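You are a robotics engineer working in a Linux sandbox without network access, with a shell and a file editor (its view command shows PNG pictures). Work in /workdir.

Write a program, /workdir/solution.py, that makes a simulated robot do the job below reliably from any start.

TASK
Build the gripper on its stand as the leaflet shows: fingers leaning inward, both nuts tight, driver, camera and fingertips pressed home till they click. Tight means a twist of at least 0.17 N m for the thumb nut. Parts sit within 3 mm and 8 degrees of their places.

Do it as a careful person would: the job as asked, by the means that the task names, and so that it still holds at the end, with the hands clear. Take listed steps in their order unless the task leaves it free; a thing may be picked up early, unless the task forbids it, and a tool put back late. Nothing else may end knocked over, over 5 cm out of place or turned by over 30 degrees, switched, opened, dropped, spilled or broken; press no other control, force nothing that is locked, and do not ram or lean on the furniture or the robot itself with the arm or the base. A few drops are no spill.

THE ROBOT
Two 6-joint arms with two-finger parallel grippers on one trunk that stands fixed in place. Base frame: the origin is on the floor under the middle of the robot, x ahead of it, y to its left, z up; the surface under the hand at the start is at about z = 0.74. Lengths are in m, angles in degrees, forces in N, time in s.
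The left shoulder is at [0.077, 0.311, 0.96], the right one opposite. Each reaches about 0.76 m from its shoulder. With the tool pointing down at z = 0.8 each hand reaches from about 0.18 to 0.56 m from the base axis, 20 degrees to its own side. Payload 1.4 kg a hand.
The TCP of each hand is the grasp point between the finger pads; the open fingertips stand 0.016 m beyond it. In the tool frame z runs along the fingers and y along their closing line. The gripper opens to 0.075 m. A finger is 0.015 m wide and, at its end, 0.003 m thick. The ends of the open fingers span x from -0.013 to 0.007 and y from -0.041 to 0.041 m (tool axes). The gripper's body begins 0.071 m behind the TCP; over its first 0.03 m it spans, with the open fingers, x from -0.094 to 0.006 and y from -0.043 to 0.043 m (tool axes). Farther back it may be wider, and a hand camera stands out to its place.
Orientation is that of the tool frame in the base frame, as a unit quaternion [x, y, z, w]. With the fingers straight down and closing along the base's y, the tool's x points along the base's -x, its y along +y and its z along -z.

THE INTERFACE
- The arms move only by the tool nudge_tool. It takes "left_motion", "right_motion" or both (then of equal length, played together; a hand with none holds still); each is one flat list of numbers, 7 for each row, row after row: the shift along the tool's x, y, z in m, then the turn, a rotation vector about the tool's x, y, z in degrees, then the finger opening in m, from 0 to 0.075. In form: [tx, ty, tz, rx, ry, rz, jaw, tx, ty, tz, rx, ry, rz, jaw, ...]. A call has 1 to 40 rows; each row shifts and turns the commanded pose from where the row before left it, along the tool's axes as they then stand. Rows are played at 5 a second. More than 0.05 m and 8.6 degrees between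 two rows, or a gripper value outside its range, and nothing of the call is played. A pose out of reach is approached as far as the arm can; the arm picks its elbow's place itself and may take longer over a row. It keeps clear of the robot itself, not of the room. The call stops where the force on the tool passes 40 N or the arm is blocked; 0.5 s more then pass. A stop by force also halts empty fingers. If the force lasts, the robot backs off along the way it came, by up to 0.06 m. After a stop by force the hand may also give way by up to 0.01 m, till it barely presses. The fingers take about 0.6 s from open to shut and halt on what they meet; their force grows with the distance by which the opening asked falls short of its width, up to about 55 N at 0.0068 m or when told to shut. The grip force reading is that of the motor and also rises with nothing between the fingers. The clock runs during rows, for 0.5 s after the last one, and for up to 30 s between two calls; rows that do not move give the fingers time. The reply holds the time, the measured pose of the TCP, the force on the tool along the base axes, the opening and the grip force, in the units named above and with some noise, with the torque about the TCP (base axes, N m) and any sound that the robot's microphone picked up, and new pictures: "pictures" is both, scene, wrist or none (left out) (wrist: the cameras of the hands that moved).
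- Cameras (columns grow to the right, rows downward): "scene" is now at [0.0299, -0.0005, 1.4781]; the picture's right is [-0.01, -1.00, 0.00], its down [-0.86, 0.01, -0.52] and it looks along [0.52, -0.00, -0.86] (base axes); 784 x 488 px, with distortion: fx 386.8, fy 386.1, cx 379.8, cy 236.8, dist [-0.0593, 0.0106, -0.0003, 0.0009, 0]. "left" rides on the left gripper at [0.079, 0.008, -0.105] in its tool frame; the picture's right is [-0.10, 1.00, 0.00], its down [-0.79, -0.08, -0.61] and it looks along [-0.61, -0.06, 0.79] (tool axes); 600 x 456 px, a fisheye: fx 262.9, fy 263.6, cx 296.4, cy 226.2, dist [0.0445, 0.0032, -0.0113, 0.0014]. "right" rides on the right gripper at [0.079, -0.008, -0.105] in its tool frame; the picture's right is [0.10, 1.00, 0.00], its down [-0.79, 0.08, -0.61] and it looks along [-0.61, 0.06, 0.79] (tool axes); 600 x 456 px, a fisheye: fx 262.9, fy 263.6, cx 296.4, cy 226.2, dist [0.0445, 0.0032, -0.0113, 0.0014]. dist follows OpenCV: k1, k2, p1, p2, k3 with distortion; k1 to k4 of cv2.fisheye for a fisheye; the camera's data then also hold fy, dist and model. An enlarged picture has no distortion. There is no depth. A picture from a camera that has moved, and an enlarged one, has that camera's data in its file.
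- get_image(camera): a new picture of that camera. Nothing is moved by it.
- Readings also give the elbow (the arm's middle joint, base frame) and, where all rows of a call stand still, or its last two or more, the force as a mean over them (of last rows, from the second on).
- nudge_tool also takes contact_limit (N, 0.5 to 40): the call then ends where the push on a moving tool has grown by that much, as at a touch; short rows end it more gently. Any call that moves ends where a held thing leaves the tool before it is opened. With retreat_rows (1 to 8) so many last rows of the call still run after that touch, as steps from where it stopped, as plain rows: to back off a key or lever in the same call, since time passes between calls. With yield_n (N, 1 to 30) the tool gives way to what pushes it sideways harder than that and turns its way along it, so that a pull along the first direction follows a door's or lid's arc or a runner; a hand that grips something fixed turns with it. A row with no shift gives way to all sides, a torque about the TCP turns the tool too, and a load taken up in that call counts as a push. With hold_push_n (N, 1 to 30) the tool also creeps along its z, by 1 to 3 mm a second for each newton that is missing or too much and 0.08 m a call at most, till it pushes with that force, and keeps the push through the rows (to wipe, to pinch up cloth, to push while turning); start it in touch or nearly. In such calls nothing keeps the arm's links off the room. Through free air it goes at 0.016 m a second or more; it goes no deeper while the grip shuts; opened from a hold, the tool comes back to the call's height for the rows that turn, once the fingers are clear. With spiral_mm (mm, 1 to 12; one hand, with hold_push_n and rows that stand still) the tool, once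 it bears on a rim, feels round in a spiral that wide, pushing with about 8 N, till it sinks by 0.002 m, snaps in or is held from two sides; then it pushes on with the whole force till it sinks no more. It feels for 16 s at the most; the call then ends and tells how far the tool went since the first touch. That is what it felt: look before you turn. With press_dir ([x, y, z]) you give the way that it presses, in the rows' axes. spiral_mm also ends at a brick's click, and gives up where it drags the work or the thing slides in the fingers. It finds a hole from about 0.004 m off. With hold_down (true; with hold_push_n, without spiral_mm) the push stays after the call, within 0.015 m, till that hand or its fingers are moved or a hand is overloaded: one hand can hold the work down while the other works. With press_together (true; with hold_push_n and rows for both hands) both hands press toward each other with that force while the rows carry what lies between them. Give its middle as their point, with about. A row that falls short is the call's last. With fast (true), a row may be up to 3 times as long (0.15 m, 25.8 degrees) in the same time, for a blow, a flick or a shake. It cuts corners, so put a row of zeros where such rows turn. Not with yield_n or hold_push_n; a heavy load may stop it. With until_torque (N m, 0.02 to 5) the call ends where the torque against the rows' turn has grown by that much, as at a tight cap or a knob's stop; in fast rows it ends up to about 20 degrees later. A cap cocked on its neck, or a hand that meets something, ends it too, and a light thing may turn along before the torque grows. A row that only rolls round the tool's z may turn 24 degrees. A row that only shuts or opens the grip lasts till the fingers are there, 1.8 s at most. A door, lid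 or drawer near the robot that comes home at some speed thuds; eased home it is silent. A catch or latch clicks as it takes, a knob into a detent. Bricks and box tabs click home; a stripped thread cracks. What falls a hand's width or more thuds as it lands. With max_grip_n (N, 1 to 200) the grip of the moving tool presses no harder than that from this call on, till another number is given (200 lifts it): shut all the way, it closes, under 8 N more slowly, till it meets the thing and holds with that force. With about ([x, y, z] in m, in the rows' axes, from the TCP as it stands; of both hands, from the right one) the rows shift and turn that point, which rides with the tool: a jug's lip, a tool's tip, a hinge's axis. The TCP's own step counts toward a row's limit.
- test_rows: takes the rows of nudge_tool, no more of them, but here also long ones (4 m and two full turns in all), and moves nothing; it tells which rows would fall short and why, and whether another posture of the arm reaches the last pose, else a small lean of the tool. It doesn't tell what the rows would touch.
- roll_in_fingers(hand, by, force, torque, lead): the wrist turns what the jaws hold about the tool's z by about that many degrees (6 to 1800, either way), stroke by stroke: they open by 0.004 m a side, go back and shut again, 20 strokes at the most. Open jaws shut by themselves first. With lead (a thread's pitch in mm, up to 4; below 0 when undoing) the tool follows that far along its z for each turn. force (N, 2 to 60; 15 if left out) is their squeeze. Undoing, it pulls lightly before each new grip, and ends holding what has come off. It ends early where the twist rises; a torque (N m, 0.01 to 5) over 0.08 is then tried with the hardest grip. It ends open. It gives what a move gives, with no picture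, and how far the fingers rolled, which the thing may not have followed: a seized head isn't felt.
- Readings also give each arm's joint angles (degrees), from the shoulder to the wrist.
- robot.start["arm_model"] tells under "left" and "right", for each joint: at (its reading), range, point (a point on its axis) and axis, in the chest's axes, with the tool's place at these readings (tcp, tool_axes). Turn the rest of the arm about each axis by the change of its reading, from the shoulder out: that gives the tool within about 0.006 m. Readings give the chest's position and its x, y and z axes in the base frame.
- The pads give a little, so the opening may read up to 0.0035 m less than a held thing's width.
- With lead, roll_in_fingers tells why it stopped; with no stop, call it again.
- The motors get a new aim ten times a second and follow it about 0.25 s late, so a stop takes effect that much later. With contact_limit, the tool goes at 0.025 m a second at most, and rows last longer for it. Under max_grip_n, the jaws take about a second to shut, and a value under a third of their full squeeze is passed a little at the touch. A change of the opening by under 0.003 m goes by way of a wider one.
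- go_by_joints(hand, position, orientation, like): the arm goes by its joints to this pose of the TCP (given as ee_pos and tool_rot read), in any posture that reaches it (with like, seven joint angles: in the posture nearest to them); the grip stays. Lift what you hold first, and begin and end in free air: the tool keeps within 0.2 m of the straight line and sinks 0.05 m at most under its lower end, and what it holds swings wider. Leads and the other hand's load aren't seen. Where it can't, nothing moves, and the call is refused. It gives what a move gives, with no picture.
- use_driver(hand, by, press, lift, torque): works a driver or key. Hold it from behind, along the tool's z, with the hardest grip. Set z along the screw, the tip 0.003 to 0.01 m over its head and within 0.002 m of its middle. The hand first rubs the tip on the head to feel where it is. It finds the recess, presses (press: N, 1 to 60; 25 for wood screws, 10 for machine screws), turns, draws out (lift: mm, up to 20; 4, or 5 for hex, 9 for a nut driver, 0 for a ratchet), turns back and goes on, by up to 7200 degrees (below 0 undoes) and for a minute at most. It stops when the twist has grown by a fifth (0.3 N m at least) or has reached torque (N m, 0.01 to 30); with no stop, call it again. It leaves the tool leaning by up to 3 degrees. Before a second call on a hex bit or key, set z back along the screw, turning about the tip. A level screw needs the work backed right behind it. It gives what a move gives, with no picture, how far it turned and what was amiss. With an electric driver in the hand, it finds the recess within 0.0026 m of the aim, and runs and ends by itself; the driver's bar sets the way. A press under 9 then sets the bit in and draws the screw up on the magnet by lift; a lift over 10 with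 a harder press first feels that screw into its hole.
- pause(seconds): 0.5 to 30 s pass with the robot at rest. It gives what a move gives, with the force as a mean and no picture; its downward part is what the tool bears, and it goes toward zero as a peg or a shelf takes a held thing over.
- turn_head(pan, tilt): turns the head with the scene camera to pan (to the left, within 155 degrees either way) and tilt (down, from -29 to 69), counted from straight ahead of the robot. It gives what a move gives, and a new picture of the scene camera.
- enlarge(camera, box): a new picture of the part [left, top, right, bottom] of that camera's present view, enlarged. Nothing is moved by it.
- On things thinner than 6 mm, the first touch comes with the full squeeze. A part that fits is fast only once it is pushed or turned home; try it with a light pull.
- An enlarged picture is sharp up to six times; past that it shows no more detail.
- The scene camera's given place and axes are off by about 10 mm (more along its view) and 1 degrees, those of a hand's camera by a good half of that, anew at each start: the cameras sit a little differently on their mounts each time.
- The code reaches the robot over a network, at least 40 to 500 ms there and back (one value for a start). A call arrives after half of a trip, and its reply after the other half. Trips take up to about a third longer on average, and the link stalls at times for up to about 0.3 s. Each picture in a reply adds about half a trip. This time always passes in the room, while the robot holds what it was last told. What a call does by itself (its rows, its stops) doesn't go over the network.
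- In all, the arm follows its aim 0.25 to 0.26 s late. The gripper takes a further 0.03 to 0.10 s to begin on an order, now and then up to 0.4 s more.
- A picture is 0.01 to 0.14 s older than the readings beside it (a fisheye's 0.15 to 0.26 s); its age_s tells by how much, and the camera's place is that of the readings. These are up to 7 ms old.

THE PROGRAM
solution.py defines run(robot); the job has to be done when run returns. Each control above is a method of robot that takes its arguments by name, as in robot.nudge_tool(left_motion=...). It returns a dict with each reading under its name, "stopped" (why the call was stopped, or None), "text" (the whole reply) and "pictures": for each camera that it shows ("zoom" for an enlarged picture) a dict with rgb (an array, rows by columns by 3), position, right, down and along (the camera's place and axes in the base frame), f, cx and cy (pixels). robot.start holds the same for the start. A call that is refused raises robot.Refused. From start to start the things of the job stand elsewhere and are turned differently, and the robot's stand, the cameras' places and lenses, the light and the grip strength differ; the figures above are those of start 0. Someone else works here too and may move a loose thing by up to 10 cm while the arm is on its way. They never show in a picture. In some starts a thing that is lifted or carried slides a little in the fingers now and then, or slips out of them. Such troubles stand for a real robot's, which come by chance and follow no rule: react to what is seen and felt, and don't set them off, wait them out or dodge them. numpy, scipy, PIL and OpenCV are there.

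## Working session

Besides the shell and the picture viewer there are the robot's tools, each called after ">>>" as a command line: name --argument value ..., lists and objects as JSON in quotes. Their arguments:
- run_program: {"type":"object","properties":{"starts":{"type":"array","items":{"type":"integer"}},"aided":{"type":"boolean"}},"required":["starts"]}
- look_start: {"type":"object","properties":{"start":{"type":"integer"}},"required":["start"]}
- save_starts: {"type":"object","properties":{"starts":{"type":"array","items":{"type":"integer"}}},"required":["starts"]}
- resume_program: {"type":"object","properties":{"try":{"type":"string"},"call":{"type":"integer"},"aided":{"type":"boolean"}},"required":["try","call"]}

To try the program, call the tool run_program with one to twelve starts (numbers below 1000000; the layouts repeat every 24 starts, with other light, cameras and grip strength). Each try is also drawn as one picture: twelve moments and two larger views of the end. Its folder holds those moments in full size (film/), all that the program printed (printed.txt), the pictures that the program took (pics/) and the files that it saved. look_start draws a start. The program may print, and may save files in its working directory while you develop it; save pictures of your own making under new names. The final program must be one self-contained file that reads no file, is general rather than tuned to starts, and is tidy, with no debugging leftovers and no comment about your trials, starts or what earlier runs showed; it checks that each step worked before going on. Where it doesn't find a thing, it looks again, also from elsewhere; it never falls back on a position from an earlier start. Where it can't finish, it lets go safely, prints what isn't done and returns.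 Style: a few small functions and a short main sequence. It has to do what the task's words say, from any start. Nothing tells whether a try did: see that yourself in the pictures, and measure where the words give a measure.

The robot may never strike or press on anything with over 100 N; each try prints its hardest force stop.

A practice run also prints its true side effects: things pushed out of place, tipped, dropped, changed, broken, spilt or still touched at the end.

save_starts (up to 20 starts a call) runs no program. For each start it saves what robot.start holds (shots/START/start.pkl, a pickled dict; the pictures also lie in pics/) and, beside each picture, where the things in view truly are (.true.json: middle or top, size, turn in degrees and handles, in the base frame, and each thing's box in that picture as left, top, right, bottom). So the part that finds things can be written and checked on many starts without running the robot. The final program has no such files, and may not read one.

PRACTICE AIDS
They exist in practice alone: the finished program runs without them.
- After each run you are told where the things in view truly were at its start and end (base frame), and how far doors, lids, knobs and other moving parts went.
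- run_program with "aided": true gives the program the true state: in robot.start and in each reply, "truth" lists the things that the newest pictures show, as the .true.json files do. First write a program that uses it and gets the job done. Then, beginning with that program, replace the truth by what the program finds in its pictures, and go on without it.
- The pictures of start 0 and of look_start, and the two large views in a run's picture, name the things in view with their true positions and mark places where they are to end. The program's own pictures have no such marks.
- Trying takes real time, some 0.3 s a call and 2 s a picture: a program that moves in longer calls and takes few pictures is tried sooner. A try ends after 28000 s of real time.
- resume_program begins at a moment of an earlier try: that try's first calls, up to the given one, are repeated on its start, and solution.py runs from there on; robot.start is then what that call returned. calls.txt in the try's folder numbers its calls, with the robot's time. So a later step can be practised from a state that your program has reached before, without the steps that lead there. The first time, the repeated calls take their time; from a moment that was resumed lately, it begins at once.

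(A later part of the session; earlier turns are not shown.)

View /workdir/tmp/m.png

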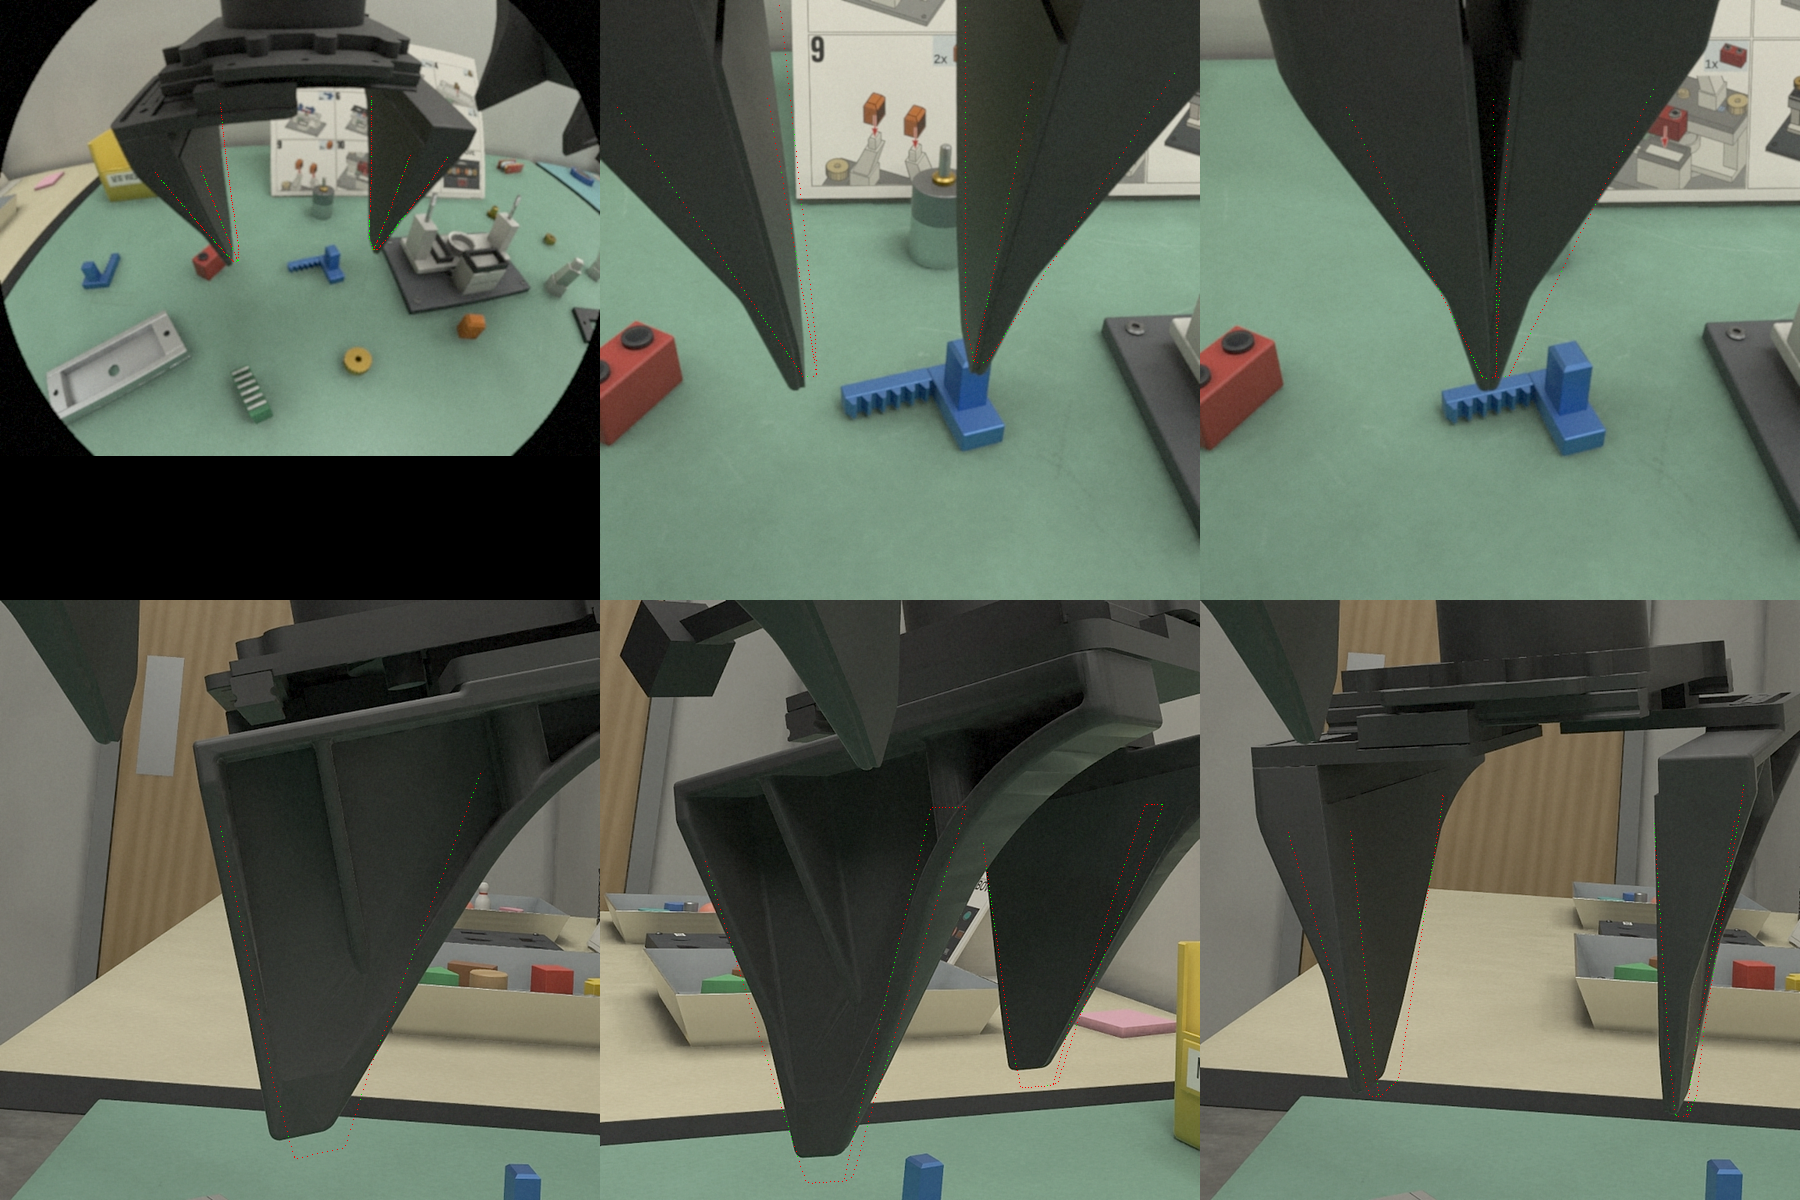

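```bash
cd /workdir && ls -la . src exp runs tmp | head -120 && cat src/a_geo.py src/b_body.py src/d_view.py
```

```text
.:
total 172
drwxr-xr-x  9 agent agent  4096 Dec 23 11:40 .
drwxr-xr-x 22 root  root   4096 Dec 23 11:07 ..
-rw-r--r--  1 agent agent  3763 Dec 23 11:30 ba.py
drwxr-xr-x  2 agent agent  4096 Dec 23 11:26 exp
-rw-r--r--  1 agent agent  1277 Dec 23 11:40 jaw.py
-rw-r--r--  1 agent agent   804 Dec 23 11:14 kin0.py
-rw-r--r--  1 agent agent   691 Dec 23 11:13 mont.py
-rw-r--r--  1 agent agent  4993 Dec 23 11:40 params.json
drwxr-xr-x  2 agent agent  4096 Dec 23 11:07 pics
-rw-r--r--  1 agent agent  1573 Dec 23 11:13 plotlay.py
-rw-r--r--  1 agent agent  6183 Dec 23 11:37 pm.py
-rw-r--r--  1 agent agent   462 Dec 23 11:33 reloc.py
drwxr-xr-x  7 agent agent  4096 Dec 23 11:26 runs
drwxr-xr-x 26 agent agent  4096 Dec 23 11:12 shots
-rw-r--r--  1 agent agent   473 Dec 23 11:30 show.py
-rw-r--r--  1 agent agent  9880 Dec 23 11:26 solution.py
drwxr-xr-x  2 agent agent  4096 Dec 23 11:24 src
drwxr-xr-x  3 agent agent  4096 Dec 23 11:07 start0
-rw-r--r--  1 agent agent   978 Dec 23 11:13 stats.py
-rw-r--r--  1 agent agent   922 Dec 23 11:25 t1.py
-rw-r--r--  1 agent agent  1041 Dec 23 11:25 t2.py
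-rw-r--r--  1 agent agent  1805 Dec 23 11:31 t2b.py
-rw-r--r--  1 agent agent   334 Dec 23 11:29 t3.py
-rw-r--r--  1 agent agent  1710 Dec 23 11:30 t4.py
drwxr-xr-x  3 agent agent  4096 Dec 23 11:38 tmp
-rw-r--r--  1 agent agent 53977 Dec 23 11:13 truth24.pkl

exp:
total 24
drwxr-xr-x 2 agent agent 4096 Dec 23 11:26 .
drwxr-xr-x 9 agent agent 4096 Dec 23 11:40 ..
-rw-r--r-- 1 agent agent 2814 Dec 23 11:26 base.py
-rw-r--r-- 1 agent agent  713 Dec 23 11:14 e1.py
-rw-r--r-- 1 agent agent 2790 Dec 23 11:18 e2.py
-rw-r--r-- 1 agent agent 2849 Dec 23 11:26 e3.py

runs:
total 28
drwxr-xr-x 7 agent agent 4096 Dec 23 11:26 .
drwxr-xr-x 9 agent agent 4096 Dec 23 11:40 ..
drwxr-xr-x 4 agent agent 4096 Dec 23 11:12 003_start0
drwxr-xr-x 4 agent agent 4096 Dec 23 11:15 004_start0
drwxr-xr-x 4 agent agent 4096 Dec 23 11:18 005_start0
drwxr-xr-x 4 agent agent 4096 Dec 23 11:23 006_start7
drwxr-xr-x 4 agent agent 4096 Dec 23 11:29 007_start3

src:
total 36
drwxr-xr-x 2 agent agent 4096 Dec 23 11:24 .
drwxr-xr-x 9 agent agent 4096 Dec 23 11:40 ..
-rw-r--r-- 1 agent agent 4217 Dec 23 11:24 a_geo.py
-rw-r--r-- 1 agent agent 5994 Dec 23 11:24 b_body.py
-rw-r--r-- 1 agent agent 9447 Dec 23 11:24 d_view.py

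tmp:
total 147648
drwxr-xr-x 3 agent agent     4096 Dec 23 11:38 .
drwxr-xr-x 9 agent agent     4096 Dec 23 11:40 ..
-rw-r--r-- 1 agent agent 44566498 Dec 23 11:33 G3.pkl
-rw-r--r-- 1 agent agent  2857289 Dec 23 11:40 m.png
-rw-r--r-- 1 agent agent  3385963 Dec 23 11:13 m2.png
-rw-r--r-- 1 agent agent  3244559 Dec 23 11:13 m3.png
-rw-r--r-- 1 agent agent 37773548 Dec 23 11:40 obs3.pkl
-rw-r--r-- 1 agent agent 59323913 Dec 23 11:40 obs7.pkl
-rw-r--r-- 1 agent agent      440 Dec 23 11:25 s7.pkl
drwxr-xr-x 2 agent agent     4096 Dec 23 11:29 v
"""Builds the rack-and-pinion gripper on its stand, in the order of the leaflet."""
import cv2
import numpy as np
from scipy.spatial import ConvexHull
from scipy.spatial.transform import Rotation

# ---------------------------------------------------------------- poses

TABLE_Z = 0.74
HANDS = ("left", "right")
EX, EY, EZ = np.eye(3)


def rot(vector):
    """Rotation matrix of a rotation vector in radians."""
    return cv2.Rodrigues(np.asarray(vector, float))[0]


def rotvec(matrix):
    return Rotation.from_matrix(matrix[:3, :3]).as_rotvec()


def pose(position=(0, 0, 0), matrix=np.eye(3)):
    out = np.eye(4)
    out[:3, :3], out[:3, 3] = matrix, position
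    return out


def flat(x, y, z, yaw=0.0):
    """An upright pose, its yaw in degrees."""
    return pose((x, y, z), rot(EZ * np.radians(yaw)))


def inv(frame):
    return pose(-frame[:3, :3].T @ frame[:3, 3], frame[:3, :3].T)


def apply(frame, points):
    return np.asarray(points, float) @ frame[:3, :3].T + frame[:3, 3]


def shifted(frame, by):
    return pose(frame[:3, 3] + by, frame[:3, :3])


def yaw_of(frame):
    return np.degrees(np.arctan2(frame[1, 0] - frame[0, 1], frame[0, 0] + frame[1, 1]))


def tilt_of(frame):
    return np.degrees(np.arccos(np.clip(frame[2, 2], -1, 1)))


def wrap(angle, period=360.0):
    return (angle + period / 2) % period - period / 2


def norm(vector):
    return float(np.linalg.norm(vector))


def unit(vector):
    return vector / np.maximum(np.linalg.norm(vector, axis=-1, keepdims=True), 1e-12)


def apart(a, b):
    """Distance (m) and angle (degrees) between two poses."""
    return norm(a[:3, 3] - b[:3, 3]), np.degrees(norm(rotvec(inv(a) @ b)))


def between(a, b, share):
    return pose(a[:3, 3] + share * (b[:3, 3] - a[:3, 3]), a[:3, :3] @ rot(share * rotvec(inv(a) @ b)))


# ---------------------------------------------------------------- arm kinematics

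ARM_BASE = {"left": np.array([0.06, 0.3, 0.96]), "right": np.array([0.06, -0.3, 0.96])}
SHOULDER, UPPER_ARM, FOREARM, WRIST = 0.02, 0.264, (0.245, 0.06), 0.074
TOOL_IN_WRIST = pose((0.1663, 0, -0.044), np.array([[0, 0, 1], [0, 1, 0], [-1, 0, 0.0]]))
JOINT_LOW = np.radians([-148, -88, -76, -88, -88, -118])
JOINT_HIGH = np.radians([148, 118, 85, 88, 88, 118])


def joints_of(reply, hand):
    """The six joint angles in radians, signed alike for both arms."""
    a = np.radians(reply[hand + "_joint angles"])
    side = 1 if hand == "right" else -1
    return np.array([side * a[0], a[1], a[3] - np.pi / 2, a[4], side * (np.pi / 2 - a[5]), side * a[6]])


def links(hand, q):
    """The frames of the six links and of the tool."""
    steps = (((0, 0, 0), EZ), ((SHOULDER, 0, 0), EY), ((0, 0, UPPER_ARM), EY),
             ((FOREARM[0], 0, FOREARM[1]), EY), ((WRIST, 0, 0), EZ), ((0, 0, 0), EX))
    frames = [pose(ARM_BASE[hand])]
    for (offset, axis), angle in zip(steps, q):
        frames.append(frames[-1] @ pose(offset, rot(axis * angle)))
    return frames[1:] + [frames[-1] @ TOOL_IN_WRIST]


def solve_joints(hand, tools):
    """Joint angles for tool poses (..., 4, 4), and the least room left to any limit in degrees."""
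    wrist = np.asarray(tools) @ inv(TOOL_IN_WRIST)
    at = wrist[..., :3, 3] - ARM_BASE[hand]
    q1 = np.arctan2(at[..., 1], at[..., 0])
    c, s = np.cos(q1)[..., None], np.sin(q1)[..., None]
    out, side = c * wrist[..., 0, :3] + s * wrist[..., 1, :3], c * wrist[..., 1, :3] - s * wrist[..., 0, :3]
    pitch = np.arctan2(-wrist[..., 2, 0], out[..., 0])
    q5 = np.arcsin(np.clip(side[..., 0], -1, 1))
    q6 = np.arctan2(-side[..., 2], side[..., 1])
    r = np.hypot(at[..., 0], at[..., 1]) - SHOULDER - WRIST * np.cos(pitch)
    z = at[..., 2] + WRIST * np.sin(pitch)
    forearm = np.hypot(*FOREARM)
    cosine = (r * r + z * z - UPPER_ARM ** 2 - forearm ** 2) / (2 * UPPER_ARM * forearm)
    bend = np.arccos(np.clip(cosine, -1, 1))
    q2 = np.arctan2(r, z) - np.arctan2(forearm * np.sin(bend), UPPER_ARM + forearm * np.cos(bend))
    q3 = bend - np.arctan2(*FOREARM)
    q = np.stack([q1, q2, q3, pitch - q2 - q3, q5, q6], -1)
    room = np.degrees(np.minimum(q - JOINT_LOW, JOINT_HIGH - q).min(-1))
    return q, np.where(cosine > 1, np.minimum(room, 100 * (1 - cosine)), room)


# ---------------------------------------------------------------- solid shapes

MM = 0.001
SKIN = 0.15 * MM


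class Solid:
    """A convex piece of a body, or with hole=True a piece cut out of it. Corners are in mm."""

    def __init__(self, corners, bevel=0.0, hole=False, drawn=True):
        self.corners = np.asarray(corners, float) * MM
        self.bevel, self.hole, self.drawn = bevel * MM, hole, drawn
        hull = ConvexHull(self.corners)
        self.planes = np.unique(hull.equations.round(7), axis=0)
        edges = {}
        for face, (triangle, neighbours) in enumerate(zip(hull.simplices, hull.neighbors)):
            for corner, other in zip(triangle, neighbours):
                normals = hull.equations[[face, other], :3]
                if normals[0] @ normals[1] < 0.9995:
                    edges[tuple(sorted(set(triangle) - {corner}))] = normals
        self.edges = [(*self.corners[list(ends)], *edges[ends]) for ends in sorted(edges)]
        self.middle = (self.corners.min(0) + self.corners.max(0)) / 2
        self.radius = np.linalg.norm(self.corners - self.middle, axis=1).max() + SKIN

    def depth(self, points):
        """How far the points lie outside (positive) or inside (negative)."""
        return (points @ self.planes[:, :3].T + self.planes[:, 3]).max(-1)

    def crossing(self, points, rays):
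        """The distances at which rays from the points enter and leave."""
        height = points @ self.planes[:, :3].T + self.planes[:, 3] + (-SKIN if self.hole else SKIN)
        slope = rays @ self.planes[:, :3].T + 1e-12
        at = -height / slope
        return np.where(slope < 0, at, -np.inf).max(1), np.where(slope > 0, at, np.inf).min(1)


def square(x0, x1, y0, y1, z):
    return [(x, y, z) for x in (x0, x1) for y in (y0, y1)]


def box(x, y, length, width, z0, z1, taper=0.0, **style):
    a, b = length / 2, width / 2
    return Solid(square(x - a, x + a, y - b, y + b, z0)
                 + square(x - a + taper, x + a - taper, y - b + taper, y + b - taper, z1), **style)


def rod(x, y, radius, z0, z1, taper=0.0, **style):
    angles = np.linspace(0, 2 * np.pi, 32 if radius > 9.3 else 16, endpoint=False)
    return Solid([(x + r * np.cos(a), y + r * np.sin(a), z)
                  for r, z in ((radius, z0), (radius - taper, z1)) for a in angles], **style)


class Body:
    """A rigid thing made of solids, with points along the edges that a picture can show."""

    def __init__(self, solids, step=1.3):
        self.filled = [s for s in solids if not s.hole]
        self.holes = [s for s in solids if s.hole]
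        self.corners = np.vstack([s.corners for s in self.filled])
        self.middle = (self.corners.min(0) + self.corners.max(0)) / 2
        self.radius = np.linalg.norm(self.corners - self.middle, axis=1).max()
        rows = []
        for solid in (s for s in solids if s.drawn):
            for a, b, first, second in solid.edges:
                count = max(1, int(norm(b - a) / (step * MM) + 0.437))
                for share in (np.arange(count) + 0.5) / count:
                    rows.append([*(a + share * (b - a)), *unit(b - a), *first, *second, solid.bevel, solid.hole])
        rows = np.array(rows).reshape(-1, 14)
        smooth = (rows[:, 6:9] * rows[:, 9:12]).sum(1) > 0.9
        keep = self.true_edges(rows[:, :3], rows[:, 3:6], rows[:, 6:9], smooth) & ~(smooth & (rows[:, 13] > 0))
        self.points, self.along, self.first, self.second = np.split(rows[keep, :12], 4, axis=1)
        self.bevel, self.smooth = rows[keep, 12:13], smooth[keep]

    def depth(self, points):
        depth = np.min([s.depth(points) for s in self.filled], axis=0)
        for hole in self.holes:
            depth = np.maximum(depth, -hole.depth(points))
        return depth

    def true_edges(self, points, along, normal, smooth):
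        """Leaves out the seams between solids, where the surface runs on flat."""
        angles = (np.arange(24)[:, None, None] + 0.5) * np.pi / 12
        ring = points + 0.05 * MM * (np.cos(angles) * normal + np.sin(angles) * np.cross(along, normal))
        inside = (self.depth(ring) < 0).sum(0)
        return (inside > 0) & (inside < 23) & (smooth | (inside != 12))

    def hides(self, points, eye):
        """Which of the points this body hides from the eye, all in its own frame."""
        rays = unit(eye - points)
        length = np.linalg.norm(eye - points, axis=1)
        hidden = np.zeros(len(points), bool)
        near = np.flatnonzero(np.linalg.norm(np.cross(self.middle - points, rays), axis=1) < self.radius)
        for solid in self.filled if len(near) else ():
            to_middle = solid.middle - points[near]
            miss = (to_middle ** 2).sum(1) - (to_middle * rays[near]).sum(1) ** 2
            some = near[(miss < solid.radius ** 2) & ~hidden[near]]
            enter, leave = solid.crossing(points[some], rays[some])
            enter, leave = np.maximum(enter, 0), np.minimum(leave, length[some])
            some, enter, leave = some[enter < leave], enter[enter < leave], leave[enter < leave]
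            for opens, shuts in 2 * [hole.crossing(points[some], rays[some]) for hole in self.holes]:
                enter = np.where((opens <= enter) & (enter < shuts), shuts, enter)
            hidden[some[enter < leave]] = True
        return hidden

    def edges_from(self, eye):
        """The edge points that face the eye: their numbers, and their places on the rounded edges."""
        sight = unit(eye - self.points)
        a, b = (self.first * sight).sum(1, keepdims=True), (self.second * sight).sum(1, keepdims=True)
        outline = a * b < 0
        numbers = np.flatnonzero(outline[:, 0] | ~self.smooth)
        both = self.first + self.second
        outward = unit(np.where(outline, abs(b) * self.first + abs(a) * self.second, both))
        inward = both / np.maximum(1 + (self.first * self.second).sum(1, keepdims=True), 0.3)
        return numbers, (self.points + self.bevel * (outward - inward))[numbers]


# ---------------------------------------------------------------- pictures and fitting shapes to them

class View:
    """One picture with its lens."""

    def __init__(self, picture):
        self.rgb = np.asarray(picture["rgb"])
        self.height, self.width = self.rgb.shape[:2]
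        self.model, self.dist = picture.get("model"), picture.get("dist")
        self.focal = np.array([picture["f"], picture.get("fy", picture["f"])])
        self.centre = np.array([picture["cx"], picture["cy"]]) - PIXEL_SHIFT
        axes = np.array([picture["right"], picture["down"], picture["along"]]).T
        self.told = pose(picture["position"], Rotation.from_matrix(axes).as_matrix())
        self.tone = cv2.GaussianBlur(100 * np.log(self.rgb.astype(np.float32) + 40), (0, 0), 0.7)

    def project(self, points):
        """Pixels of points given in the camera's frame."""
        points = np.asarray(points, float)
        if self.model == "fisheye":
            off = np.maximum(np.hypot(points[..., :1], points[..., 1:2]), 1e-9)
            angle = np.arctan2(off, points[..., 2:])
            bent = 1 + sum(k * np.minimum(angle, 1.4) ** (2 * i + 2) for i, k in enumerate(self.dist))
            return points[..., :2] / off * angle * bent * self.focal + self.centre
        at = points[..., :2] / np.maximum(points[..., 2:], 1e-3)
        if self.model == "radial":
            k1, k2, p1, p2, k3 = self.dist
            x, y = at[..., :1], at[..., 1:]
            r2 = np.minimum(x * x + y * y, 2.5)
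            at = at * (1 + k1 * r2 + k2 * r2 ** 2 + k3 * r2 ** 3) + np.concatenate(
                [2 * p1 * x * y + p2 * (r2 + 2 * x * x), p1 * (r2 + 2 * y * y) + 2 * p2 * x * y], -1)
        return at * self.focal + self.centre

    def shows(self, pixels, border=4):
        inside = (pixels > border).all(-1) & (pixels < np.array([self.width, self.height]) - 1 - border).all(-1)
        if self.model == "fisheye":
            inside &= np.linalg.norm(pixels - self.centre, axis=-1) < 1.13 * self.focal[0] - border
        return inside


def sample(image, pixels):
    at = np.ascontiguousarray(pixels, np.float32).reshape(len(pixels), -1, 2)
    out = cv2.remap(image, at, None, cv2.INTER_LINEAR, borderMode=cv2.BORDER_REPLICATE)
    return out.reshape(pixels.shape[:-1] + image.shape[2:])


class Trace:
    """The edges that one view should show. A scene is a list of (body, pose in the camera, traced)."""

    def __init__(self, view, scene):
        self.view, self.pieces = view, []
        for index, (body, frame, traced) in enumerate(scene):
            if not traced:
                continue
            numbers, points = body.edges_from(inv(frame)[:3, 3])
            sharp = apply(frame, body.points[numbers])
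            pixels = view.project(sharp)
            stride = view.project(sharp + body.along[numbers] @ frame[:3, :3].T * MM) - pixels
            cell = np.column_stack([pixels // 2.5, np.arctan2(*stride.T) % np.pi // 0.8])
            scale = view.focal[0] * MM / np.linalg.norm(sharp, axis=1)
            seen = np.flatnonzero(view.shows(pixels) & (sharp[:, 2] > 0.01)
                                  & (np.linalg.norm(stride, axis=1) > 0.2 * scale))
            for other, there, _ in scene:
                seen = seen[~other.hides(apply(inv(there), sharp[seen]), inv(there)[:3, 3])]
            seen = seen[np.unique(cell[seen], axis=0, return_index=True)[1]]
            self.pieces.append((index, numbers[seen], points[seen], body.along[numbers[seen]]))
        self.owner = np.concatenate([np.full(len(p[1]), p[0]) for p in self.pieces])

    def pixels(self, scene, slide=0.0):
        return self.view.project(np.vstack([apply(scene[index][1], points + slide * along)
                                            for index, _, points, along in self.pieces]))

    def aim(self, scene):
        self.origin = self.pixels(scene)
        self.tangent = unit(self.pixels(scene, 0.1 * MM) - self.origin)
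        self.normal = self.tangent[:, ::-1] * (1, -1)

    def search(self, scene, reach):
        """Lists the strongest steps in tone across each edge, within reach (pixels)."""
        self.aim(scene)
        stride = max(0.5, reach / 14)
        across = np.arange(-reach - 1.5, reach + 1.6, stride)
        spots = (self.origin[:, None, None] + across[:, None, None] * self.normal[:, None, None]
                 + np.array([-1.5, 0, 1.5])[:, None] * self.tangent[:, None, None])
        profile = sample(self.view.tone, spots).mean(2)
        step = np.linalg.norm(profile[:, 2:] - profile[:, :-2], axis=2) / (2 * stride)
        before, here, after = step[:, :-2], step[:, 1:-1], step[:, 2:]
        strength = np.where((here > before) & (here >= after) & (here > 1.6), here, 0)
        place = across[2:-2] + stride * (after - before) / np.maximum(2 * (2 * here - before - after), 1e-6)
        best = np.argsort(-strength, axis=1)[:, :4]
        self.strength = np.take_along_axis(strength, best, 1)
        self.place = np.where(self.strength > 0, np.take_along_axis(place, best, 1), 1e3)

    def moved(self, scene):
        return ((self.pixels(scene) - self.origin) * self.normal).sum(1)

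    def match(self, scene, spread):
        """For each edge point: how far off its likeliest step lies, and the trust in that step."""
        off = self.place - self.moved(scene)[:, None]
        trust = self.strength / (self.strength + 4) * np.exp(-0.5 * np.minimum(off / spread, 30) ** 2)
        best = trust.argmax(1)[:, None]
        return np.take_along_axis(off, best, 1)[:, 0], np.take_along_axis(trust, best, 1)[:, 0]

    def best_shift(self, scene, reach):
        """The shift in the picture, within reach (pixels), at which the edges fit best, and how well."""
        self.aim(scene)
        shrink = max(1.0, reach / 16)
        small = cv2.resize(self.view.tone, None, fx=1 / shrink, fy=1 / shrink, interpolation=cv2.INTER_AREA)
        dx, dy = (cv2.Sobel(small, cv2.CV_32F, *order) / 8 for order in ((1, 0), (0, 1)))
        xx, yy, xy = (dx * dx).sum(2), (dy * dy).sum(2), (dx * dy).sum(2)
        size = np.sqrt(xx + yy) + 1e-6
        field = np.dstack([xx - yy, 2 * xy]) / (size * (size + 6))[..., None]
        some = slice(None, None, max(1, len(self.origin) // 500))
        nx, ny = self.normal[some].T
        span = np.arange(-int(reach / shrink), int(reach / shrink) + 1)
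        shifts = np.stack(np.meshgrid(span, span), -1).reshape(-1, 2)
        found = sample(field, ((self.origin[some] + 0.5) / shrink - 0.5)[:, None] + shifts)
        score = np.einsum("nsk,nk->s", found, np.column_stack([nx * nx - ny * ny, 2 * nx * ny])) / len(nx)
        return shifts[score.argmax()] * shrink, float(score.max())


class Fit:
    """Finds the numbers x for which the scenes of layout(x), one for each view, fit the pictures.

    doubt is how far each number may be from zero; reach is how far off (pixels) the edges may lie at first,
    after a search by plain shifts of up to sweep pixels."""

    def __init__(self, views, layout, doubt, reach=6.0, sweep=0.0, start=None):
        self.views, self.layout, self.doubt = views, layout, np.asarray(doubt, float)
        self.x = np.zeros(len(doubt)) if start is None else np.array(start, float)
        self.quality, self.spread = 0.0, np.diag(self.doubt ** 2)
        if not self.retrace():
            return
        if sweep:
            shifts = [t.best_shift(s, sweep)[0] for t, s in zip(self.traces, layout(self.x))]
            for _ in range(2):
                self.improve([(t.normal @ by - t.moved(s), np.full(len(t.normal), 2 / len(t.normal)))
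                              for t, s, by in zip(self.traces, layout(self.x), shifts)], max(1.0, sweep / 16))
            if not self.retrace():
                return
        while reach > 2.5:
            self.settle(reach, 2)
            reach *= 0.6
        if self.retrace():
            self.settle(2.5, 3)
            self.settle(1.8, 4)
            self.agree = [abs(t.match(s, 0.8)[0]) < 0.8 for t, s in zip(self.traces, layout(self.x))]
            self.quality = float(np.concatenate(self.agree).mean())

    def retrace(self):
        self.traces = [Trace(view, scene) for view, scene in zip(self.views, self.layout(self.x))]
        return all(len(trace.owner) >= 8 for trace in self.traces)

    def settle(self, reach, rounds):
        for trace, scene in zip(self.traces, self.layout(self.x)):
            trace.search(scene, reach)
        for _ in range(rounds):
            self.improve([t.match(s, reach / 2.5) for t, s in zip(self.traces, self.layout(self.x))], reach / 1.5)

    def improve(self, matches, noise):
        def moved(x):
            return np.concatenate([t.moved(s) for t, s in zip(self.traces, self.layout(x))])

        here = moved(self.x)
        slopes = np.column_stack([(moved(self.x + 1e-3 * step) - here) * 1e3 for step in np.diag(self.doubt)])
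        off, trust = (np.concatenate(column) for column in zip(*matches))
        weighted = slopes.T * trust / noise ** 2
        spread = np.linalg.inv(weighted @ slopes + np.eye(len(self.x)))
        self.x = self.x + self.doubt * (spread @ (weighted @ off - self.x / self.doubt))
        self.spread = spread * np.outer(self.doubt, self.doubt)


def nudged(frame, x, about=(0, 0, 0)):
    """The frame shifted by x[:3] and turned by x[3:6] about a point, all in its own axes."""
    return frame @ pose(np.add(about, x[:3]), rot(x[3:6])) @ pose(np.negative(about))
```

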